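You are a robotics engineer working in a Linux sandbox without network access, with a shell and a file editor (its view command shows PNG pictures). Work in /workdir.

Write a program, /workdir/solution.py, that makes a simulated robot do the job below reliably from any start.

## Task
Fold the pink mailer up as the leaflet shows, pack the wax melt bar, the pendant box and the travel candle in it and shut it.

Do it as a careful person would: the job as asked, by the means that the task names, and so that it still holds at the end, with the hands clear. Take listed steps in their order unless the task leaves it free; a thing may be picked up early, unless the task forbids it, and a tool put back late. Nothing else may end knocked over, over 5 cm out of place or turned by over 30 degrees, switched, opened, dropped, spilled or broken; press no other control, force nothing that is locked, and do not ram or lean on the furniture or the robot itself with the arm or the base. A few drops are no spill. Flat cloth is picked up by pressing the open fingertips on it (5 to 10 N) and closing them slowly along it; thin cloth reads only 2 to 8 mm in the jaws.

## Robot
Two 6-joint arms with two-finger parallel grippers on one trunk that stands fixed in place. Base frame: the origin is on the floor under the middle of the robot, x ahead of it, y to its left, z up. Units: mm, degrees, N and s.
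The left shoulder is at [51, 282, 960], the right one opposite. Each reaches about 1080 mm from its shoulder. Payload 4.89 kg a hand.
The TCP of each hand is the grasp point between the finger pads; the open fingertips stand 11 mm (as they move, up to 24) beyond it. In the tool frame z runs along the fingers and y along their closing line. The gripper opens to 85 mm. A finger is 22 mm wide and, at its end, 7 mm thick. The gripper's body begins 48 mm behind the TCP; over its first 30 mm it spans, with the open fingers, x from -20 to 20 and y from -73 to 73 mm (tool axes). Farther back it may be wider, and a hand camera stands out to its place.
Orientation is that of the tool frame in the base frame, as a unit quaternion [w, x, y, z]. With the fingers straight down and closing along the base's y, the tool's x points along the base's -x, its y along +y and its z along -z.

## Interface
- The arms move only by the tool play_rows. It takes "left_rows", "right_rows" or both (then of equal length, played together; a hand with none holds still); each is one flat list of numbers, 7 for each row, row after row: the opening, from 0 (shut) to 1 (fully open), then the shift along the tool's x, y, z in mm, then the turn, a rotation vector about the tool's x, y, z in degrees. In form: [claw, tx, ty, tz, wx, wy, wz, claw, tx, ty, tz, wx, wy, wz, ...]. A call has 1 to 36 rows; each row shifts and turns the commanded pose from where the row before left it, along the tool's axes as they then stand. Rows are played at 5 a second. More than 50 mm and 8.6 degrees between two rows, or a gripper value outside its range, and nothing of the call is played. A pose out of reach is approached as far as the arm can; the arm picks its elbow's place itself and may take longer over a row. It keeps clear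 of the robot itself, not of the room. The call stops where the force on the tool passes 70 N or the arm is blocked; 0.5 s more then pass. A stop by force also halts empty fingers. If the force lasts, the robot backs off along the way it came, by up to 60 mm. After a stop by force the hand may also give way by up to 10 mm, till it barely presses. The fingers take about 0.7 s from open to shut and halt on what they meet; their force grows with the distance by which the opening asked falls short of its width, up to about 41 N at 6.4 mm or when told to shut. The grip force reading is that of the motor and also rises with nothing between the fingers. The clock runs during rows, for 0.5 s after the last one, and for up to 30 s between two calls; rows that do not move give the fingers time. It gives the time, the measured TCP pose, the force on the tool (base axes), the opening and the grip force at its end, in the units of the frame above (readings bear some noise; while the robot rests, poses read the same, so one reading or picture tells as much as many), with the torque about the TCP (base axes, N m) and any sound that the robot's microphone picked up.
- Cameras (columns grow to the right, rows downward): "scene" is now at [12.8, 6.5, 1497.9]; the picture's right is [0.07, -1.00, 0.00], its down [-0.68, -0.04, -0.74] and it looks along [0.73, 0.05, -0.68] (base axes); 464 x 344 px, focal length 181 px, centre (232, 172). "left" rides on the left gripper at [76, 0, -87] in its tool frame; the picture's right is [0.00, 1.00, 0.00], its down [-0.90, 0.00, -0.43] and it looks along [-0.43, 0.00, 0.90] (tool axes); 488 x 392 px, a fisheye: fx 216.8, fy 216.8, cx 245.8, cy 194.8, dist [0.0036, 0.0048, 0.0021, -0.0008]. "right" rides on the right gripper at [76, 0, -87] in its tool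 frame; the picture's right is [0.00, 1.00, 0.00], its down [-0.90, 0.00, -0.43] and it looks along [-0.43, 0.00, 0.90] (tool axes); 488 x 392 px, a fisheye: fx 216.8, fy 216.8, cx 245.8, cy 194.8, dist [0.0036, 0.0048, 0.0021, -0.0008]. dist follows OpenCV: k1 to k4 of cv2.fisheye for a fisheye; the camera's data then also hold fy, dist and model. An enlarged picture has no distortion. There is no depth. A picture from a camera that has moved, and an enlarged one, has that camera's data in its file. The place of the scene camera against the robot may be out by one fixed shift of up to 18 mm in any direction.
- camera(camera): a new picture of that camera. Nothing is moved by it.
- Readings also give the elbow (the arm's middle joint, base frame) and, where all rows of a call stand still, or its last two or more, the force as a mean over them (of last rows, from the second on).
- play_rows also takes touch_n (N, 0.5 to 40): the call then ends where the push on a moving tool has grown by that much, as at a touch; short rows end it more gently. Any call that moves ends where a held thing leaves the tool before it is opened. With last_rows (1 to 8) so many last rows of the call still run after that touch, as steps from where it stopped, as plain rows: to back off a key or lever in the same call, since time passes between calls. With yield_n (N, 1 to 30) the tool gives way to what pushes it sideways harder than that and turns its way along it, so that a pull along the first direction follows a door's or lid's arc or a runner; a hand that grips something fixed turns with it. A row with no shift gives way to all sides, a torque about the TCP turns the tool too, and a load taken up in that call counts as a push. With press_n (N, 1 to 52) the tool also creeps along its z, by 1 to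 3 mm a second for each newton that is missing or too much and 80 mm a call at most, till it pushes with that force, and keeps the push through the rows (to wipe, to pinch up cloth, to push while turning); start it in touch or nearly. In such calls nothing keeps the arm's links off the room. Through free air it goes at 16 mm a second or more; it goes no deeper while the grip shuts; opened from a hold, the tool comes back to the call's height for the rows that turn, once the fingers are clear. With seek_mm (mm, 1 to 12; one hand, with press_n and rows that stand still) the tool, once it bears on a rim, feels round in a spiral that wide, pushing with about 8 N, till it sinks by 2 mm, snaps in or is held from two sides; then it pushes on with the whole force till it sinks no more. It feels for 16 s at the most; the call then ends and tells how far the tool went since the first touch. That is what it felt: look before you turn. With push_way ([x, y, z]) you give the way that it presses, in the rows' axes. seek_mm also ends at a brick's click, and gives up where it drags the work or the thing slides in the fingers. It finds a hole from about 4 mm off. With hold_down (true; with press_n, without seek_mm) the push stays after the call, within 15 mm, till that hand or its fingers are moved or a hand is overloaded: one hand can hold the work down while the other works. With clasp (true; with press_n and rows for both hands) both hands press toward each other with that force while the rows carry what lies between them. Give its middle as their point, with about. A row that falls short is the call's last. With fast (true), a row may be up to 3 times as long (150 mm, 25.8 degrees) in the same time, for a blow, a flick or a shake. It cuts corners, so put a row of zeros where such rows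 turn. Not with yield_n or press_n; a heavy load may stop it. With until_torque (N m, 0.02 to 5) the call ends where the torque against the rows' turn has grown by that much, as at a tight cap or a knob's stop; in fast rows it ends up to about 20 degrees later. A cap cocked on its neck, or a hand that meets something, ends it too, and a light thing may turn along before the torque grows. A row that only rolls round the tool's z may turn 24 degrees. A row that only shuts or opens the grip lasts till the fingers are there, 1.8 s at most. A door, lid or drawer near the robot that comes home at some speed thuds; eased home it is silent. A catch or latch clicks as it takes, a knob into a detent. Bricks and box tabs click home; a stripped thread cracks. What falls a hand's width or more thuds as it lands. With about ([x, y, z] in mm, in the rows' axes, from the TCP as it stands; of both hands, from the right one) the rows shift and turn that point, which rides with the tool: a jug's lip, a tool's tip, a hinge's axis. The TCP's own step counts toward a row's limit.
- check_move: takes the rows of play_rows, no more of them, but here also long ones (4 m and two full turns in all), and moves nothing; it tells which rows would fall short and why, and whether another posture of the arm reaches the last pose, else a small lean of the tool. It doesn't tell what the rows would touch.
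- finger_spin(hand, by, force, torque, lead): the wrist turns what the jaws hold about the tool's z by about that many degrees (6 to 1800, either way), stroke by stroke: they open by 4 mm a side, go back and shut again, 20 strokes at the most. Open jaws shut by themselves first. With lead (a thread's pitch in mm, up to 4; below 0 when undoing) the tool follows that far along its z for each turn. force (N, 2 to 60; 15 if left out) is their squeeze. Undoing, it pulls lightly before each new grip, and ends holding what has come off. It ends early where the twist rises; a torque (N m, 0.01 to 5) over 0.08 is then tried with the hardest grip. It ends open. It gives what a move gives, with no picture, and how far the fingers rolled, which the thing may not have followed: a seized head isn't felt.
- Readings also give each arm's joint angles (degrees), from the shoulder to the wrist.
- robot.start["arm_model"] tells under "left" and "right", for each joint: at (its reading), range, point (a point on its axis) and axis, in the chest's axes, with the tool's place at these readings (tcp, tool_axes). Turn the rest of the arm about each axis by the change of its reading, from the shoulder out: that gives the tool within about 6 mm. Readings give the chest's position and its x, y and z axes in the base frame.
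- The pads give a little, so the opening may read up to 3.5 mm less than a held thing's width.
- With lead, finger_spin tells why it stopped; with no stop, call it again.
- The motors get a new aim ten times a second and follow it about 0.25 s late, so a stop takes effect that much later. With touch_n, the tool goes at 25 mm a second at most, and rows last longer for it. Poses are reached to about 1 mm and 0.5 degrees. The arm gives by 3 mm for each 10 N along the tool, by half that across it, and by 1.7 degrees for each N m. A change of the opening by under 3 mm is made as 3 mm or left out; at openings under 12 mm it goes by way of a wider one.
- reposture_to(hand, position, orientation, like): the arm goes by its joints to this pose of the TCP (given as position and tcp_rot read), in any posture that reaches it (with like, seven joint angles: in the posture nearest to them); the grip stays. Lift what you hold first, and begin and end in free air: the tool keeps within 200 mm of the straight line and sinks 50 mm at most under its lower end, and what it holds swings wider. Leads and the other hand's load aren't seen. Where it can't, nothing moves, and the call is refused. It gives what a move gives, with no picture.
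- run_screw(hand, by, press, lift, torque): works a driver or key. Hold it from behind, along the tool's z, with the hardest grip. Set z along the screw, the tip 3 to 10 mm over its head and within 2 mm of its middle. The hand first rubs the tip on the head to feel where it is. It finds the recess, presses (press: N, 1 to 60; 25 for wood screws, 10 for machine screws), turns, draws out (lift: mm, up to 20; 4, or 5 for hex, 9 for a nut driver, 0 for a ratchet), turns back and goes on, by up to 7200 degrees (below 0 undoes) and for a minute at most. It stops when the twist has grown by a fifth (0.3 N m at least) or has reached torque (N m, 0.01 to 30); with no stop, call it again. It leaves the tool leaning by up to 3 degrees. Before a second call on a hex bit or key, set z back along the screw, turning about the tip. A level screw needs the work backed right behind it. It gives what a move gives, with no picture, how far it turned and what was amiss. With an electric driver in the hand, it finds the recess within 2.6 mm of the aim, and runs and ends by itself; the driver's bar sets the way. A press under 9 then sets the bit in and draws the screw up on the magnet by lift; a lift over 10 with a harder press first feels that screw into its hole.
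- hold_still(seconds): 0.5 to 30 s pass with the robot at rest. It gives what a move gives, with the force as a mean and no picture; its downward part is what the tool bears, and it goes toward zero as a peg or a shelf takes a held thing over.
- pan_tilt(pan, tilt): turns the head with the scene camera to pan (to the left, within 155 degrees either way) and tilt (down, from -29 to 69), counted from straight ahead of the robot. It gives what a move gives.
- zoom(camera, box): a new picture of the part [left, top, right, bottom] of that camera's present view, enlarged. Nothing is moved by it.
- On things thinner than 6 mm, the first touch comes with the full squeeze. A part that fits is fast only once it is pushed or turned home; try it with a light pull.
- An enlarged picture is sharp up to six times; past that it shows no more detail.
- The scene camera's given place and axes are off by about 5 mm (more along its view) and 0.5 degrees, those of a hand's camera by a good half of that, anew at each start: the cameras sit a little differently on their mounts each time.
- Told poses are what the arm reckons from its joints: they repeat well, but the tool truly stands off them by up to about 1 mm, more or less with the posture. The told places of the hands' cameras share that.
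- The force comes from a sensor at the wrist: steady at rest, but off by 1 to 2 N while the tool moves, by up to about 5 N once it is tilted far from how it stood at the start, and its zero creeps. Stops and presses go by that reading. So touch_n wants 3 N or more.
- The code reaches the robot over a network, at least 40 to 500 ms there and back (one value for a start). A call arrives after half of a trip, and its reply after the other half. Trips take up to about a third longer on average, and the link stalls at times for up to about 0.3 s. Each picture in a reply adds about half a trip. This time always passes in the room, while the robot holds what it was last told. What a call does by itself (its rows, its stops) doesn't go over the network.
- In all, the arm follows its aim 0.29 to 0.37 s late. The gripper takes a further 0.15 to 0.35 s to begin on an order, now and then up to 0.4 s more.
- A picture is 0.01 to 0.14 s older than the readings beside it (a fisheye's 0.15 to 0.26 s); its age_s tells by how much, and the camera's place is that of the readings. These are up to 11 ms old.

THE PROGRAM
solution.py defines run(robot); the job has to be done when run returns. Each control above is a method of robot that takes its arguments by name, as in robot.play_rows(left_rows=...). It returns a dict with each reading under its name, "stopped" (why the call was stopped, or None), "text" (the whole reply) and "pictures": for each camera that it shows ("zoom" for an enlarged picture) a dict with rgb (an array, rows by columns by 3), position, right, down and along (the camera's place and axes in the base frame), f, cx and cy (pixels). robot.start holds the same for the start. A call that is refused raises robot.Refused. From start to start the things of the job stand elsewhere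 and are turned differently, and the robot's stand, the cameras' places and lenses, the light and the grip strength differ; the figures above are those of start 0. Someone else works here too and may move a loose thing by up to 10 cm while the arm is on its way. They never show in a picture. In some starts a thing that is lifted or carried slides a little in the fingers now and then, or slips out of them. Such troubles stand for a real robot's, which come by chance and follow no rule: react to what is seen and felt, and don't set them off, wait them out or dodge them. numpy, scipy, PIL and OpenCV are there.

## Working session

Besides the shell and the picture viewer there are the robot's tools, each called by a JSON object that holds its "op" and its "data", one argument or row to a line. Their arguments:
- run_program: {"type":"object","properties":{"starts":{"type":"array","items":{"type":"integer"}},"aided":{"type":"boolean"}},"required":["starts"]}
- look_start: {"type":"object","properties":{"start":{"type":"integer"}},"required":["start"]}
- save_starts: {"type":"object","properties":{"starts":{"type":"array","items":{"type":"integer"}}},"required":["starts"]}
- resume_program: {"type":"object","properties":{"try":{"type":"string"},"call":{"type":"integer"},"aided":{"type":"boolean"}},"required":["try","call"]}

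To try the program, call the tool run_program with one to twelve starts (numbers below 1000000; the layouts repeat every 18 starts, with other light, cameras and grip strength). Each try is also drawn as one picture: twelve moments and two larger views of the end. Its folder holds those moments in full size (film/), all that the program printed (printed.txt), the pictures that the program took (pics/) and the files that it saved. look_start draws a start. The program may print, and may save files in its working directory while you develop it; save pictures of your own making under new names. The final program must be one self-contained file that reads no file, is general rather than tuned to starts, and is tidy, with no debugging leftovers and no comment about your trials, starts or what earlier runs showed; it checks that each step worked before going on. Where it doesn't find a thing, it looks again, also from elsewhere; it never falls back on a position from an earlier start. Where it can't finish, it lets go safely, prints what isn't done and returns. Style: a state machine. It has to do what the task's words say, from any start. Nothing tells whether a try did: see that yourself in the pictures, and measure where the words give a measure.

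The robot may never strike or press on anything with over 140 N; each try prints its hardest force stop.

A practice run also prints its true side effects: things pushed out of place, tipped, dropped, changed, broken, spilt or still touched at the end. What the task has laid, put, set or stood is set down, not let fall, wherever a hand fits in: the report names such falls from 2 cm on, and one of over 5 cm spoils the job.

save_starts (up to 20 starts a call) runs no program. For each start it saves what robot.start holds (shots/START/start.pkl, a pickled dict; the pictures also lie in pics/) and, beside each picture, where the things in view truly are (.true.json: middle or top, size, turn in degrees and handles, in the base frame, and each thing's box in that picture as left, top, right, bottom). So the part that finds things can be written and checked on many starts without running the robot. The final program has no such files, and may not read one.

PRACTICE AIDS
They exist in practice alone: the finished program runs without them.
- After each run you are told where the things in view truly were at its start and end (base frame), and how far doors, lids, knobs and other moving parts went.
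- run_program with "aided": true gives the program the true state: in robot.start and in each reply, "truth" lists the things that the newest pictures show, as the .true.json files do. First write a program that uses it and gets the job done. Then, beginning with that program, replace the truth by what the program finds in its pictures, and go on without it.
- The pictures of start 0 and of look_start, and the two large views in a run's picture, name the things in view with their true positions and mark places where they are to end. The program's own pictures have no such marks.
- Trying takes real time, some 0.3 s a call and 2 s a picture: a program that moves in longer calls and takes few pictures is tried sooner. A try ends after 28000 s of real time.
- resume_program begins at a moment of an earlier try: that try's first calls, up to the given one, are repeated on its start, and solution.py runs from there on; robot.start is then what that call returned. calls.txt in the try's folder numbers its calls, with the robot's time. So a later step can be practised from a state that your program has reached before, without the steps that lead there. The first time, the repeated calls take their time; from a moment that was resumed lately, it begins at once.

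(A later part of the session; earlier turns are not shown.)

{"op": "run_program", "data": {
  "starts": [3,8,10,5],
  "aided": true
}}

```text
start 3: the program ran to its end; ended at 913 s after 436 calls; force stops 0; side effects: order mailer left side is still touched; order mailer left roll is still touched; picture: runs/039_start3/film.png
truly, at the start (base frame, mm): pink mailer middle [744.0, 253.0, 741.0], turned -103.0 degrees; wax melt bar middle [892.0, -91.0, 752.0], turned -81.0 degrees; pink mailer inside top [748.0, 252.0, 743.0], turned -103.0 degrees; pendant box middle [807.0, -100.0, 752.0], turned -88.0 degrees; travel candle middle [723.0, -108.0, 752.0], turned -78.0 degrees; pink mailer left front ear middle [684.0, 383.0, 741.0], turned to -0.0 degrees (shut 90.0, open 0.0); pink mailer front wall middle [658.0, 272.0, 741.0], turned to 0.0 degrees (shut 90.0, open 0.0); pink mailer left outer wall middle [772.0, 377.0, 741.0], turned to -0.0 degrees (shut 90.0, open 0.0); pink mailer left wall top middle [780.0, 414.0, 741.0], turned to 0.0 degrees (shut 90.0, open 0.0); pink mailer left inner wall middle [788.0, 450.0, 741.0], turned to 0.0 degrees (shut 90.0, open 0.0); pink mailer right front ear middle [634.0, 161.0, 741.0], turned to -0.0 degrees (shut 90.0, open 0.0); pink mailer right inner wall middle [700.0, 56.0, 741.0], turned to 0.0 degrees (shut 90.0, open 0.0); order tray middle [807.0, -100.0, 745.0], turned -84.0 degrees; pink mailer left back ear middle [853.0, 345.0, 741.0], turned to 0.0 degrees (shut 90.0, open 0.0); pink mailer right outer wall middle [716.0, 129.0, 741.0], turned to -0.0 degrees (shut 90.0, open 0.0); pink mailer back wall middle [830.0, 234.0, 741.0], turned to -0.0 degrees (shut 90.0,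 open 0.0)
truly, at the end (base frame, mm): pink mailer middle [699.0, 168.0, 741.0], turned -89.0 degrees; wax melt bar middle [701.0, 119.0, 751.0], turned -180.0 degrees; pink mailer inside top [703.0, 168.0, 743.0], turned -89.0 degrees; pendant box middle [706.0, 193.0, 751.0], turned -179.0 degrees; travel candle middle [723.0, -108.0, 752.0], turned -78.0 degrees; pink mailer left wall top middle [698.0, 259.0, 810.0], turned to 83.0 degrees (shut 90.0, open 0.0); pink mailer left outer wall middle [698.0, 262.0, 776.0], turned to 89.4 degrees (shut 90.0, open 0.0); pink mailer left front ear middle [667.0, 258.0, 774.0], turned to 89.5 degrees (shut 90.0, open 0.0); pink mailer left inner wall middle [698.0, 237.0, 782.0], turned to 64.2 degrees (shut 90.0, open 0.0); pink mailer left lid wing middle [765.0, 276.0, 860.0], turned to 0.0 degrees (shut 90.0, open 0.0); pink mailer front wall middle [645.0, 167.0, 775.0], turned to 89.3 degrees (shut 90.0, open 0.0); order tray middle [808.0, -100.0, 745.0], turned -84.0 degrees; pink mailer back wall middle [754.0, 169.0, 776.0], turned to 88.7 degrees (shut 90.0, open 0.0); pink mailer lid middle [767.0, 169.0, 861.0], turned to -12.0 degrees (shut 90.0, open 0.0); pink mailer right lid wing middle [769.0, 62.0, 860.0], turned to 0.0 degrees (shut 90.0, open 0.0); pink mailer tuck flap middle [786.0, 170.0, 941.0], turned to -0.1 degrees (shut 90.0, open 0.0)
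truly, parts that move: pink mailer left front ear turns from 90 (shut) to 0 (open) degrees: -0 at the start, -0 to 155.7 on the way, 89.5 at the end; pink mailer front wall turns from 90 (shut) to 0 (open) degrees: 0 at the start, -3.1 to 89.7 on the way, 89.3 at the end; pink mailer left outer wall turns from 90 (shut) to 0 (open) degrees: -0 at the start, -0 to 90.4 on the way, 89.4 at the end; pink mailer left wall top turns from 90 (shut) to 0 (open) degrees: 0 at the start, 0 to 99.3 on the way, 83 at the end; pink mailer left inner wall turns from 90 (shut) to 0 (open) degrees: 0 at the start, 0 to 106.1 on the way, 64.2 at the end; pink mailer right front ear turns from 90 (shut) to 0 (open) degrees: -0 at the start, -0 to 156.7 on the way, 89.5 at the end; pink mailer right inner wall turns from 90 (shut) to 0 (open) degrees: 0 at the start, 0 to 99 on the way, 86.3 at the end; pink mailer left back ear turns from 90 (shut) to 0 (open) degrees: 0 at the start, -71.9 to 158.9 on the way, 89.5 at the end
Did not manage to draw the blank to the table's edge (try 1).
Did not manage to draw the blank to the table's edge (try 2).
Did not manage to draw the blank to the table's edge (try 3).
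Did not manage to take the pendant box (try 1).
Did not manage to take the travel candle (try 1).
Did not manage to take the travel candle (try 2).
Did not manage to take the travel candle (try 3).
Did not manage to take the travel candle (try 4).
Not done: take the travel candle; lay the travel candle in; fold the right wing; pass the rim to the right hand; fold the left wing; fold the tuck flap; shut the lid; clear the hands.
LFE=90 RFE=90? LBE=90 RBE=90? F=89 B=89 LO=89 RO=90? LT=83 RT=93? LI=64 RI=86? lid=-12 melt[  1. -49.  11.]-1t0 box[ 7. 25. 11.]0t0 candle[  19. -276.   12.]-79t0

start 8: the program ran to its end; ended at 573 s after 273 calls; force stops 0; side effects: order mailer left side is still touched; order mailer left roll is still touched; picture: runs/039_start8/film.png
truly, at the start (base frame, mm): pink mailer middle [742.0, 244.0, 741.0], turned -78.0 degrees; wax melt bar middle [920.0, 6.0, 752.0], turned 10.0 degrees; pink mailer inside top [746.0, 245.0, 743.0], turned -78.0 degrees; pendant box middle [930.0, -78.0, 752.0], turned 3.0 degrees; travel candle middle [940.0, -163.0, 752.0], turned 13.0 degrees; pink mailer left front ear middle [634.0, 338.0, 741.0], turned to -0.0 degrees (shut 90.0, open 0.0); pink mailer left wall top middle [708.0, 406.0, 741.0], turned to 0.0 degrees (shut 90.0, open 0.0); pink mailer left outer wall middle [716.0, 369.0, 741.0], turned to -0.0 degrees (shut 90.0, open 0.0); pink mailer left inner wall middle [700.0, 442.0, 741.0], turned to 0.0 degrees (shut 90.0, open 0.0); pink mailer front wall middle [656.0, 226.0, 741.0], turned to 0.0 degrees (shut 90.0, open 0.0); pink mailer left back ear middle [803.0, 374.0, 741.0], turned to 0.0 degrees (shut 90.0, open 0.0); pink mailer back wall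 middle [828.0, 263.0, 741.0], turned to -0.0 degrees (shut 90.0, open 0.0); pink mailer right front ear middle [681.0, 115.0, 741.0], turned to -0.0 degrees (shut 90.0, open 0.0); pink mailer left lid wing middle [890.0, 385.0, 741.0], turned to 0.0 degrees (shut 90.0, open 0.0); pink mailer right inner wall middle [783.0, 47.0, 741.0], turned to 0.0 degrees (shut 90.0, open 0.0)
truly, at the end (base frame, mm): pink mailer middle [699.0, 167.0, 741.0], turned -90.0 degrees; wax melt bar middle [699.0, 115.0, 751.0], turned -1.0 degrees; pink mailer inside top [703.0, 167.0, 743.0], turned -90.0 degrees; pendant box middle [930.0, -78.0, 752.0], turned 2.0 degrees; travel candle middle [940.0, -163.0, 752.0], turned 13.0 degrees; pink mailer left wall top middle [698.0, 257.0, 809.0], turned to 91.8 degrees (shut 90.0, open 0.0); pink mailer left inner wall middle [698.0, 254.0, 776.0], turned to 87.6 degrees (shut 90.0, open 0.0); pink mailer left lid wing middle [764.0, 275.0, 860.0], turned to 0.0 degrees (shut 90.0, open 0.0); order tray middle [930.0, -78.0, 745.0], turned 7.0 degrees; pink mailer front wall middle [645.0, 167.0, 775.0], turned to 89.9 degrees (shut 90.0, open 0.0); pink mailer back wall middle [753.0, 167.0, 776.0], turned to 89.5 degrees (shut 90.0, open 0.0); pink mailer lid middle [765.0, 167.0, 861.0], turned to -12.0 degrees (shut 90.0, open 0.0); pink mailer tuck flap middle [783.0, 168.0, 941.0], turned to 0.1 degrees (shut 90.0, open 0.0); pink mailer right wall top middle [699.0, 77.0, 810.0], turned to 87.3 degrees (shut 90.0, open 0.0); pink mailer right inner wall middle [699.0, 81.0, 776.0], turned to 92.1 degrees (shut 90.0, open 0.0); pink mailer right outer wall middle [699.0, 74.0, 776.0], turned to 89.6 degrees (shut 90.0, open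 0.0)
truly, parts that move: pink mailer left front ear turns from 90 (shut) to 0 (open) degrees: -0 at the start, -0 to 155.7 on the way, 89.5 at the end; pink mailer left wall top turns from 90 (shut) to 0 (open) degrees: 0 at the start, 0 to 99.3 on the way, 91.8 at the end; pink mailer left outer wall turns from 90 (shut) to 0 (open) degrees: -0 at the start, -0 to 90.4 on the way, 89.6 at the end; pink mailer left inner wall turns from 90 (shut) to 0 (open) degrees: 0 at the start, 0 to 99.1 on the way, 87.6 at the end; pink mailer front wall turns from 90 (shut) to 0 (open) degrees: 0 at the start, -3.1 to 90 on the way, 89.9 at the end; pink mailer left back ear turns from 90 (shut) to 0 (open) degrees: 0 at the start, -71 to 159.5 on the way, 89.5 at the end; pink mailer back wall turns from 90 (shut) to 0 (open) degrees: -0 at the start, -0.4 to 158.9 on the way, 89.5 at the end; pink mailer right front ear turns from 90 (shut) to 0 (open) degrees: -0 at the start, -0 to 155.9 on the way, 89.5 at the end
Did not manage to take the pendant box (try 1).
Did not manage to take the pendant box (try 2).
Did not manage to take the pendant box (try 3).
Did not manage to take the pendant box (try 4).
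Not done: take the pendant box; lay the pendant box in; push the pendant box aside; take the travel candle; lay the travel candle in; fold the right wing; pass the rim to the right hand; fold the left wing; fold the tuck flap; shut the lid; clear the hands.
LFE=90 RFE=90? LBE=90 RBE=90? F=90 B=90 LO=90 RO=90? LT=92 RT=87? LI=88 RI=92? lid=-12 melt[  0. -52.  11.]-1t0 box[ 231. -245.   12.]2t0 candle[ 241. -330.   12.]13t0

start 10: the program ran to its end; ended at 33 s after 16 calls; force stops 0; side effects: none; picture: runs/039_start10/film.png
truly, at the start (base frame, mm): pink mailer middle [768.0, 226.0, 741.0], turned -123.0 degrees; wax melt bar middle [986.0, -119.0, 752.0], turned -78.0 degrees; pink mailer inside top [771.0, 224.0, 743.0], turned -123.0 degrees; pendant box middle [902.0, -133.0, 752.0], turned -85.0 degrees; travel candle middle [819.0, -146.0, 752.0], turned -75.0 degrees; pink mailer front wall middle [694.0, 274.0, 741.0], turned to 0.0 degrees (shut 90.0, open 0.0); pink mailer left front ear middle [758.0, 369.0, 741.0], turned to -0.0 degrees (shut 90.0, open 0.0); pink mailer right inner wall middle [658.0, 58.0, 741.0], turned to 0.0 degrees (shut 90.0, open 0.0); pink mailer right front ear middle [633.0, 179.0, 741.0], turned to -0.0 degrees (shut 90.0, open 0.0); pink mailer left outer wall middle [838.0, 333.0, 741.0], turned to -0.0 degrees (shut 90.0, open 0.0); pink mailer right outer wall middle [698.0, 120.0, 741.0], turned to -0.0 degrees (shut 90.0, open 0.0); pink mailer right wall top middle [678.0, 89.0, 741.0], turned to 0.0 degrees (shut 90.0, open 0.0); pink mailer left wall top middle [858.0, 364.0, 741.0], turned to 0.0 degrees (shut 90.0, open 0.0); pink mailer back wall middle [842.0, 178.0, 741.0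], turned to -0.0 degrees (shut 90.0, open 0.0); order tray middle [902.0, -133.0, 745.0], turned -81.0 degrees; pink mailer left back ear middle [903.0, 274.0, 741.0], turned to 0.0 degrees (shut 90.0, open 0.0)
truly, at the end (base frame, mm): pink mailer middle [768.0, 226.0, 741.0], turned -123.0 degrees; wax melt bar middle [986.0, -119.0, 752.0], turned -78.0 degrees; pink mailer inside top [771.0, 224.0, 743.0], turned -123.0 degrees; pendant box middle [902.0, -133.0, 752.0], turned -85.0 degrees; travel candle middle [819.0, -146.0, 752.0], turned -75.0 degrees; pink mailer back wall middle [842.0, 178.0, 741.0], turned to -0.0 degrees (shut 90.0, open 0.0); pink mailer front wall middle [694.0, 274.0, 741.0], turned to 0.0 degrees (shut 90.0, open 0.0); pink mailer left outer wall middle [838.0, 333.0, 741.0], turned to -0.0 degrees (shut 90.0, open 0.0); pink mailer right outer wall middle [698.0, 120.0, 741.0], turned to -0.0 degrees (shut 90.0, open 0.0); pink mailer left back ear middle [903.0, 274.0, 741.0], turned to 0.0 degrees (shut 90.0, open 0.0); pink mailer right back ear middle [778.0, 84.0, 741.0], turned to 0.0 degrees (shut 90.0, open 0.0); pink mailer left front ear middle [758.0, 369.0, 741.0], turned to -0.0 degrees (shut 90.0, open 0.0); pink mailer right front ear middle [633.0, 179.0, 741.0], turned to -0.0 degrees (shut 90.0, open 0.0); pink mailer lid middle [914.0, 131.0, 741.0], turned to -0.0 degrees (shut 90.0, open 0.0); pink mailer left wall top middle [858.0, 364.0, 741.0], turned to 0.0 degrees (shut 90.0, open 0.0); pink mailer right wall top middle [678.0, 89.0, 741.0], turned to 0.0 degrees (shut 90.0, open 0.0)
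truly, parts that move: pink mailer front wall turns from 90 (shut) to 0 (open) degrees: 0 at the start, 0 to 0 on the way, 0 at the end; pink mailer left front ear turns from 90 (shut) to 0 (open) degrees: -0 at the start, -0 to -0 on the way, -0 at the end; pink mailer right inner wall turns from 90 (shut) to 0 (open) degrees: 0 at the start, 0 to 0 on the way, 0 at the end; pink mailer right front ear turns from 90 (shut) to 0 (open) degrees: -0 at the start, -0 to -0 on the way, -0 at the end; pink mailer left outer wall turns from 90 (shut) to 0 (open) degrees: -0 at the start, -0 to -0 on the way, -0 at the end; pink mailer right outer wall turns from 90 (shut) to 0 (open) degrees: -0 at the start, -0 to -0 on the way, -0 at the end; pink mailer right wall top turns from 90 (shut) to 0 (open) degrees: 0 at the start, 0 to 0 on the way, 0 at the end; pink mailer left wall top turns from 90 (shut) to 0 (open) degrees: 0 at the start, 0 to 0 on the way, 0 at the end
Did not manage to draw the blank near (try 1).
Did not manage to draw the blank near (try 2).
Did not manage to draw the blank near (try 3).
Did not manage to draw the blank near (try 4).
Not done: draw the blank near; calibrate the cameras; draw the blank to the table's edge; fold the back wall; fold the front wall; fold the left back ear; fold the left front ear; pass the front wall to the left hand; fold the right back ear; fold the right front ear; fold the right side wall; pass the front wall to the right hand; fold the left side wall; set the box on the table; take the wax melt bar; lay the wax melt bar in; push the wax melt bar aside; take the pendant box; lay the pendant box in; push the pendant box aside; take the travel candle; lay the travel candle in; fold the right wing; pass the rim to the right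 hand; fold the left wing; fold the tuck flap; shut the lid; clear the hands.
 melt[ 371. -171.   12.]-45t0 box[ 308. -228.   12.]-52t0 candle[ 245. -284.   12.]-42t0

start 5: the program ran to its end; ended at 92 s after 51 calls; force stops 0; side effects: none; picture: runs/039_start5/film.png
truly, at the start (base frame, mm): pink mailer middle [728.0, 232.0, 741.0], turned -113.0 degrees; wax melt bar middle [922.0, -84.0, 752.0], turned -66.0 degrees; pink mailer inside top [732.0, 230.0, 743.0], turned -113.0 degrees; pendant box middle [843.0, -114.0, 752.0], turned -73.0 degrees; travel candle middle [763.0, -145.0, 752.0], turned -63.0 degrees; pink mailer front wall middle [648.0, 267.0, 741.0], turned to 0.0 degrees (shut 90.0, open 0.0); pink mailer left front ear middle [694.0, 371.0, 741.0], turned to -0.0 degrees (shut 90.0, open 0.0); pink mailer right front ear middle [604.0, 162.0, 741.0], turned to -0.0 degrees (shut 90.0, open 0.0); pink mailer left outer wall middle [779.0, 349.0, 741.0], turned to -0.0 degrees (shut 90.0, open 0.0); pink mailer left wall top middle [794.0, 383.0, 741.0], turned to 0.0 degrees (shut 90.0, open 0.0); pink mailer right outer wall middle [678.0, 115.0, 741.0], turned to -0.0 degrees (shut 90.0, open 0.0); pink mailer left inner wall middle [808.0, 417.0, 741.0], turned to 0.0 degrees (shut 90.0, open 0.0); pink mailer back wall middle [809.0, 197.0, 741.0], turned to -0.0 degrees (shut 90.0, open 0.0); pink mailer left back ear middle [853.0, 302.0, 741.0], turned to 0.0 degrees (shut 90.0, open 0.0); pink mailer right inner wall middle [648.0, 47.0, 741.0], turned to 0.0 degrees (shut 90.0, open 0.0); pink mailer right wall top middle [663.0, 80.0, 741.0], turned to 0.0 degrees (shut 90.0, open 0.0)
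truly, at the end (base frame, mm): pink mailer middle [670.0, 250.0, 742.0], turned -98.0 degrees; wax melt bar middle [922.0, -84.0, 752.0], turned -66.0 degrees; pink mailer inside top [674.0, 250.0, 743.0], turned -98.0 degrees; pendant box middle [843.0, -114.0, 752.0], turned -73.0 degrees; travel candle middle [763.0, -145.0, 752.0], turned -63.0 degrees; pink mailer back wall middle [757.0, 237.0, 742.0], turned to -0.0 degrees (shut 90.0, open 0.0); pink mailer front wall middle [583.0, 263.0, 742.0], turned to 0.0 degrees (shut 90.0, open 0.0); pink mailer left outer wall middle [689.0, 376.0, 742.0], turned to 0.0 degrees (shut 90.0, open 0.0); pink mailer left back ear middle [772.0, 350.0, 742.0], turned to 0.0 degrees (shut 90.0, open 0.0); pink mailer right outer wall middle [652.0, 124.0, 742.0], turned to 0.0 degrees (shut 90.0, open 0.0); pink mailer right back ear middle [739.0, 125.0, 742.0], turned to 0.0 degrees (shut 90.0, open 0.0); pink mailer left front ear middle [601.0, 376.0, 742.0], turned to 0.0 degrees (shut 90.0, open 0.0); pink mailer right front ear middle [568.0, 150.0, 742.0], turned to 0.0 degrees (shut 90.0, open 0.0); pink mailer lid middle [843.0, 225.0, 741.0], turned to 0.0 degrees (shut 90.0, open 0.0); pink mailer left wall top middle [694.0, 413.0, 742.0], turned to -0.0 degrees (shut 90.0, open 0.0); pink mailer right wall top middle [646.0, 87.0, 742.0], turned to -0.0 degrees (shut 90.0, open 0.0)
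truly, parts that move: pink mailer front wall turns from 90 (shut) to 0 (open) degrees: 0 at the start, 0 to 0 on the way, 0 at the end; pink mailer left front ear turns from 90 (shut) to 0 (open) degrees: -0 at the start, -0 to -0 on the way, 0 at the end; pink mailer right front ear turns from 90 (shut) to 0 (open) degrees: -0 at the start, -0 to -0 on the way, 0 at the end; pink mailer left outer wall turns from 90 (shut) to 0 (open) degrees: -0 at the start, -0 to -0 on the way, 0 at the end; pink mailer left wall top turns from 90 (shut) to 0 (open) degrees: 0 at the start, 0 to 0 on the way, -0 at the end; pink mailer right outer wall turns from 90 (shut) to 0 (open) degrees: -0 at the start, -0 to -0 on the way, 0 at the end; pink mailer left inner wall turns from 90 (shut) to 0 (open) degrees: 0 at the start, 0 to 0 on the way, 0 at the end; pink mailer back wall turns from 90 (shut) to 0 (open) degrees: -0 at the start, -0 to -0 on the way, -0 at the end
Did not manage to draw the blank near (try 1).
Did not manage to draw the blank near (try 2).
Did not manage to draw the blank near (try 3).
Did not manage to draw the blank near (try 4).
Not done: draw the blank near; calibrate the cameras; draw the blank to the table's edge; fold the back wall; fold the front wall; fold the left back ear; fold the left front ear; pass the front wall to the left hand; fold the right back ear; fold the right front ear; fold the right side wall; pass the front wall to the right hand; fold the left side wall; set the box on the table; take the wax melt bar; lay the wax melt bar in; push the wax melt bar aside; take the pendant box; lay the pendant box in; push the pendant box aside; take the travel candle; lay the travel candle in; fold the right wing; pass the rim to the right hand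; fold the left wing; fold the tuck flap; shut the lid; clear the hands.
 melt[ 296. -296.   12.]-58t0 box[ 222. -336.   12.]-65t0 candle[ 147. -378.   12.]-55t0
```

```bash
cd /workdir; cut -c1-200 runs/039_start10/log.txt | head -40; echo; cut -c1-200 runs/039_start5/log.txt | head -90
```

```text
== find the blank (after call 0)
  1 2s play_rows l 3r tips[ 685.7  291.4 1041.6] F[-0.1 -0.2  0.4] gap 85.1 grip 0  | 
  2 2s camera  | 
   align [770.1 228.1 741.3] -33.1 moved [-3.9 -3.9  1.3] share 0.93
=> find the blank: True 2s real 5  box [768. 226.] -33 z741 t0 err [0.6 2.9 1.3] -0.1
== draw the blank near (after call 2)
  3 7s play_rows l 7r tips[ 15.3   0.7 199.7] F[-1.  -1.3 -0.2] gap 85.1 grip 0  | 
  4 7s camera  | 
   search [770.1 228.1 741.3] -33 score 0.72
   align [770.7 225.6 740. ] -33.1 moved [ 0.5 -2.5 -1.3] share 0.91
   align [770.7 225.6 740. ] -33.1 moved [-0.  0.  0.] share 0.91
=> draw the blank near: False 7s real 13  box [768. 226.] -33 z741 t0 err [2.4 1.1 0. ] -0.1
== find the blank (after call 4)
  5 11s play_rows l 3r tips[ 13.3   2.3 201.2] F[-1.1 -1.2 -0.4] gap 85.1 grip 0  | 
  6 11s camera  | 
   align [770.7 225.7 740.1] -33.1 moved [-3.3 -0.3  0.1] share 0.91
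=> find the blank: True 11s real 19  box [768. 226.] -33 z741 t0 err [2.5 1.2 0.1] -0.1
== draw the blank near (after call 6)
  7 16s play_rows l 3r tips[ 14.8   0.3 200.4] F[-1.2 -0.2  0.3] gap 85.1 grip 0  | 
  8 16s camera  | 
   search [770.7 225.7 740.1] -33 score 0.73
   align [770.5 225.4 740.2] -33.1 moved [-0.2 -0.3  0.1] share 0.91
   align [770.6 225.4 740.2] -33.1 moved [0. 0. 0.] share 0.90
=> draw the blank near: False 16s real 25  box [768. 226.] -33 z741 t0 err [2.5 0.9 0.2] -0.1
== find the blank (after call 8)
  9 19s play_rows l 3r tips[ 14.7   0.8 200.3] F[-1.2 -0.3  0.2] gap 85.1 grip 0  | 
  10 19s camera  | 
   align [770.5 225.4 739.9] -33.1 moved [ 2.5 -0.6 -0.1] share 0.90
=> find the blank: True 19s real 32  box [768. 226.] -33 z741 t0 err [ 2.5  0.8 -0.1] -0.1
== draw the blank near (after call 10)
  11 24s play_rows l 3r tips[ 14.8  -0.3 199.4] F[-1.1 -0.1 -0.1] gap 85.1 grip 0  | 
  12 24s camera  | 
   search [770.5 225.4 739.9] -33 score 0.68
   align [770.4 225.8 739.5] -33.1 moved [-0.1  0.4 -0.4] share 0.90
   align [770.4 225.7 739.5] -33.1 moved [-0.  -0.1  0. ] share 0.90
=> draw the blank near: False 24s real 40  box [768. 226.] -33 z741 t0 err [ 2.2  1.1 -0.5] -0.1
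== find the blank (after call 12)
  13 28s play_rows l 3r tips[ 15.2  -0.7 199.8] F[-1.1 -0.2  0.1] gap 85.1 grip 0  | 
  14 28s camera  | 
   align [770.4 225.6 739.5] -33.1 moved [ 2.4 -0.4 -0.5] share 0.89

== find the blank (after call 0)
  1 1s play_rows l 3r tips[628.7 312.  969.6] F[ 0.1 -0.2  0.3] gap 85.0 grip 0  | 
  2 1s camera  | 
   align [732.2 234.4 733.9] -23.6 moved [ 6.2 -3.6 -6.1] share 0.87
=> find the blank: True 1s real 6  box [728. 232.] -23 z741 t0 err [ 2.9  3.8 -6.1] -0.6
== draw the blank near (after call 2)
  3 7s play_rows l 6r tips[ 14.7  -0.4 200.2] F[ 0.1 -0.4  0.2] gap 85.0 grip 0  | 
  4 7s camera  | 
   search [732.2 234.4 733.9] -24 score 0.60
   align [734.5 231.9 732.3] -23.5 moved [ 2.3 -2.5 -1.5] share 0.86
   align [734.5 231.9 732.3] -23.5 moved [0. 0. 0.] share 0.87
  5 11s play_rows l 5r tips[14.9  0.4 20.5] F[-0.1  0.   0.4] gap 85.0 grip 0  | 
  6 13s play_rows l 18r tips[14.8  0.6 10.3] F[-0.3  0.1  0.8] gap 85.0 grip 0 touch_n=4 |  stopped in row 8 (left hand): the force on the tool changed by as much as was asked; the commanded pose now 
  7 15s play_rows l 3r tips[14.9  0.7 10. ] F[-3.7  0.3 10.9] gap 85.8 grip 0 press_n=10 | 
  8 18s play_rows l 12r tips[-50.   -0.1   2.5] F[ 2.3 -1.7 10.5] gap 86.1 grip 2 press_n=10 | 
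  9 19s play_rows l 1r tips[13.3  0.7 23.3] F[ 0.1 -0.2 -0.1] gap 85.0 grip 0  | 
  10 22s play_rows l 7r tips[ 15.3  -0.2 200.3] F[ 0.1 -0.3 -0.4] gap 85.0 grip 0  | 
  11 22s camera  | 
   search [677.5 251.9 739.3] -10 score 0.68
   align [678.7 251.  739.3] -9.9 moved [ 1.2 -0.9  0. ] share 0.55
=> draw the blank near: False 22s real 39  box [675. 248.] -10 z741 t0 err [-4.1  3.2 -0.7] 10.0
== find the blank (after call 11)
  12 24s play_rows l 3r tips[ 15.3  -0.2 200.1] F[ 0.2 -0.1 -0.3] gap 85.0 grip 0  | 
  13 24s camera  | 
   align [680.7 251.  732.3] -9.9 moved [ 2.7  1.  -7.7] share 0.93
=> find the blank: True 24s real 47  box [675. 248.] -10 z741 t0 err [ 5.1  3.9 -7.7] 0.1
== draw the blank near (after call 13)
  14 29s play_rows l 4r tips[ 15.7  -0.2 199.9] F[-0.2 -0.4  0.3] gap 85.0 grip 0  | 
  15 29s camera  | 
   search [680.7 251.  732.3] -10 score 0.64
   align [681.  249.9 732.3] -9.9 moved [ 0.3 -1.   0. ] share 0.87
  16 32s play_rows l 5r tips[15.6  0.1 19.5] F[ 0.3 -0.3 -0.1] gap 85.0 grip 0  | 
  17 34s play_rows l 18r tips[15.6 -0.2 10.2] F[-0.2  0.5  1.6] gap 85.0 grip 0 touch_n=4 |  stopped in row 7 (left hand): the force on the tool changed by as much as was asked; the commanded pose now
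  18 35s play_rows l 3r tips[15.5 -0.5  9.9] F[-2.6  0.2  8.9] gap 85.8 grip 0 press_n=10 | 
  19 37s play_rows l 5r tips[7.  2.3 2.8] F[ 0.8 -2.2 10. ] gap 86.1 grip 1 press_n=10 | 
  20 38s play_rows l 1r tips[13.6  0.5 23.4] F[ 0.2  0.  -0.1] gap 85.0 grip 0  | 
  21 41s play_rows l 7r tips[ 14.5   0.1 200.5] F[-0.2  0.2 -0.3] gap 85.0 grip 0  | 
  22 41s camera  | 
   search [677.5 251.9 739.2] -10 score 0.67
   align [676.3 252.3 739.2] -9.1 moved [-1.2  0.4  0. ] share 0.55
=> draw the blank near: False 41s real 71  box [673. 249.] -9 z741 t0 err [-1.9  2.6 -0.8] 9.0
== find the blank (after call 22)
  23 43s play_rows l 3r tips[ 14.6   0.1 200.3] F[ 0.1 -0.1 -0.1] gap 85.0 grip 0  | 
  24 43s camera  | 
   align [678.3 252.1 732.5] -9.1 moved [ 0.3  2.1 -7.5] share 0.93
=> find the blank: True 43s real 78  box [673. 249.] -9 z741 t0 err [ 4.7  3.9 -7.5] -0.1
== draw the blank near (after call 24)
  25 48s play_rows l 4r tips[ 15.1  -0.1 199.9] F[-0.1 -0.6 -0.1] gap 85.0 grip 0  | 
  26 48s camera  | 
   search [678.3 252.1 732.5] -9 score 0.70
   align [678.7 251.3 732.5] -9.1 moved [ 0.4 -0.9  0. ] share 0.89
  27 50s play_rows l 5r tips[15.3  0.  19.6] F[-0.1 -0.1  0.4] gap 85.0 grip 0  | 
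  28 53s play_rows l 18r tips[15.4  0.2 10.2] F[-0.3 -0.5  1. ] gap 85.0 grip 0 touch_n=4 |  stopped in row 8 (left hand): the force on the tool changed by as much as was asked; the commanded pose now
  29 54s play_rows l 3r tips[15.5  0.3  9.9] F[-2.9  0.2  9.1] gap 85.8 grip 0 press_n=10 | 
  30 56s play_rows l 5r tips[8.9 2.1 2.9] F[ 2.1 -1.2  7.8] gap 85.8 grip 1 press_n=10 | 
  31 58s play_rows l 1r tips[14.6  0.2 22.4] F[-0.1  0.  -0.2] gap 85.0 grip 0  | 
  32 60s play_rows l 7r tips[ 14.6  -0.3 200.8] F[-0.1 -0.3  0. ] gap 85.0 grip 0  | 
  33 60s camera  | 
   search [671.5 251.9 739.4] -10 score 0.59
   align [674.4 252.5 739.4] -8.6 moved [2.9 0.6 0. ] share 0.52
=> draw the blank near: False 60s real 102  box [671. 250.] -9 z741 t0 err [ 0.2  2.  -0.6] 9.0
== find the blank (after call 33)
  34 62s play_rows l 3r tips[ 14.6  -0.3 200.6] F[-0.4 -0.2  0.1] gap 85.0 grip 0  | 
  35 62s camera  | 
   align [676.4 252.3 732.2] -8.6 moved [ 4.4 -3.7 -7.8] share 0.91
=> find the blank: True 62s real 107  box [671. 250.] -9 z741 t0 err [ 5.   3.2 -7.8] 0.4
== draw the blank near (after call 35)
  36 67s play_rows l 4r tips[ 14.6  -0.2 199.7] F[-0.1 -0.3  0. ] gap 85.0 grip 0  | 
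  37 67s camera  | 
   search [676.4 252.3 732.2] -9 score 0.71
   align [676.9 251.6 732.2] -8.6 moved [ 0.4 -0.7  0. ] share 0.89
  38 70s play_rows l 5r tips[15.4 -0.4 20.4] F[-0.1 -0.2  0.2] gap 85.0 grip 0  | 
  39 72s play_rows l 18r tips[15.5 -0.2 10.4] F[-0.5 -0.6  0.7] gap 85.0 grip 0 touch_n=4 |  stopped in row 8 (left hand): the force on the tool changed by as much as was asked; the commanded pose now
  40 74s play_rows l 3r tips[15.6 -0.1 10.1] F[-3.5  0.3 10.7] gap 85.8 grip 0 press_n=10 | 
  41 75s play_rows l 5r tips[11.4  1.3  2.7] F[ 1.  -1.8  9.6] gap 85.8 grip 1 press_n=10 | 
  42 77s play_rows l 1r tips[13.6  0.3 23.6] F[ 0.2 -0.5 -0.4] gap 85.0 grip 0  | 
  43 79s play_rows l 7r tips[ 14.7   0.3 200.5] F[-0.1 -0.3 -0.3] gap 85.0 grip 0  | 
  44 79s camera  | 
   search [671.5 251.9 739.3] -10 score 0.63
   align [674.  252.4 739.3] -8.5 moved [2.5 0.5 0. ] share 0.55
  45 82s play_rows l 5r tips[15.1  0.1 20.2] F[-0.2 -0.4 -0.2] gap 85.0 grip 0  | 
  46 85s play_rows l 18r tips[15.6 -0.2  3.6] F[-0.8 -0.3  1. ] gap 85.0 grip 0 touch_n=4 |  stopped in row 11 (left hand): the force on the tool changed by as much as was asked; the commanded pose no
  47 86s play_rows l 3r tips[15.7 -0.2  3.3] F[-3.1 -0.1  9.4] gap 85.8 grip 0 press_n=10 | 
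  48 88s play_rows l 5r tips[13.5  1.3  2.6] F[ 0.9 -1.1 10. ] gap 85.8 grip 1 press_n=10 | 
  49 89s play_rows l 1r tips[14.5 -0.3 24.1] F[ 0.1 -0.3 -0.2] gap 85.0 grip 0  | 
  50 92s play_rows l 7r tips[ 14.9  -0.2 199.1] F[-0.1 -0.2 -0.3] gap 85.0 grip 0  | 
  51 92s camera  | 
   search [671.5 251.9 739.6] -10 score 0.60
   align [673.6 252.4 739.6] -8.4 moved [2.1 0.5 0. ] share 0.51
=> draw the blank near: False 92s real 149  box [670. 250.] -8 z742 t0 err [ 1.2  2.1 -0.4] 8.0
```

```bash
cd /workdir; cat dev/m.py; ls runs/039_start10/pics runs/039_start5/pics | head -40; python3 - <<'E'
import cv2,numpy as np,glob
a=[cv2.imread(p) for p in ['runs/039_start10/pics/002_left.png','runs/039_start10/pics/004_left.png','runs/039_start5/pics/002_left.png','runs/039_start5/pics/004_left.png']]
cv2.imwrite('view/a.png',np.vstack([np.hstack(a[:2]),np.hstack(a[2:])]))
E
```

```text
import sys,cv2,numpy as np,glob
# m.py run scale cols name...
run=sorted(glob.glob(f'/workdir/runs/{sys.argv[1]}*'))[-1] if sys.argv[1]!='-' else sorted(glob.glob('/workdir/runs/*'))[-1]
sc=float(sys.argv[2]); cols=int(sys.argv[3]); fs=[]
for n in sys.argv[4:]: fs+=sorted(glob.glob(f'{run}/{n}.png'))
ims=[]
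for f in fs:
    im=cv2.imread(f); im=cv2.resize(im,None,fx=sc,fy=sc,interpolation=cv2.INTER_CUBIC if sc>1 else cv2.INTER_AREA)
    cv2.putText(im,f.split('/')[-1][:-4],(4,16),0,0.55,(0,255,0),2); ims.append(im)
H=max(i.shape[0] for i in ims); W=max(i.shape[1] for i in ims); rows=(len(ims)+cols-1)//cols
out=np.zeros((rows*H,cols*W,3),np.uint8)
for k,i in enumerate(ims): out[k//cols*H:k//cols*H+i.shape[0],k%cols*W:k%cols*W+i.shape[1]]=i
cv2.imwrite('/workdir/view/a.png',out); print(run,len(ims),out.shape)
runs/039_start10/pics:
000_left.json
000_left.png
000_right.json
000_right.png
000_scene.json
000_scene.png
002_left.json
002_left.png
005_left.json
005_left.png
007_left.json
007_left.png
010_left.json
010_left.png
012_left.json
012_left.png
015_left.json
015_left.png
017_left.json
017_left.png
020_left.json
020_left.png

runs/039_start5/pics:
000_left.json
000_left.png
000_right.json
000_right.png
000_scene.json
000_scene.png
002_left.json
002_left.png
005_left.json
005_left.png
014_left.json
014_left.png
016_left.json
016_left.png
019_left.json[ WARN:0@0.064] global loadsave.cpp:275 findDecoder imread_('runs/039_start10/pics/004_left.png'): can't open/read file: check file path/integrity
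[ WARN:0@0.074] global loadsave.cpp:275 findDecoder imread_('runs/039_start5/pics/004_left.png'): can't open/read file: check file path/integrity
Traceback (most recent call last):
  File "<stdin>", line 3, in <module>
ValueError: all the input arrays must have same number of dimensions, but the array at index 0 has 3 dimension(s) and the array at index 1 has 1 dimension(s)
```

View /workdir/view/a.png

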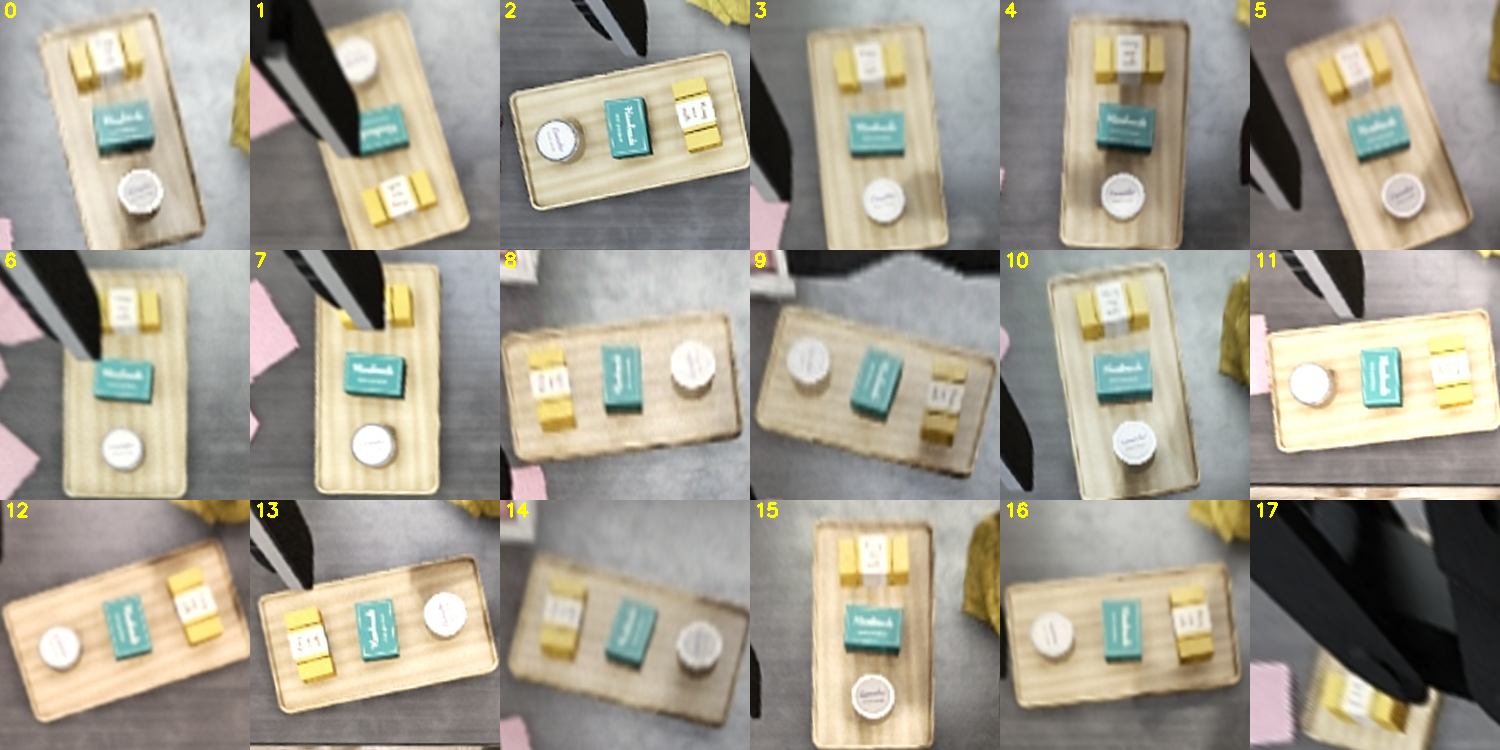

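```bash
cd /workdir; python3 - <<'E'
import cv2,numpy as np,glob
a=[cv2.imread(p) for p in ['runs/039_start10/pics/002_left.png','runs/039_start10/pics/005_left.png','runs/039_start5/pics/002_left.png','runs/039_start5/pics/005_left.png']]
cv2.imwrite('view/a.png',np.vstack([np.hstack(a[:2]),np.hstack(a[2:])]))
E
```

```text
(no output)
```

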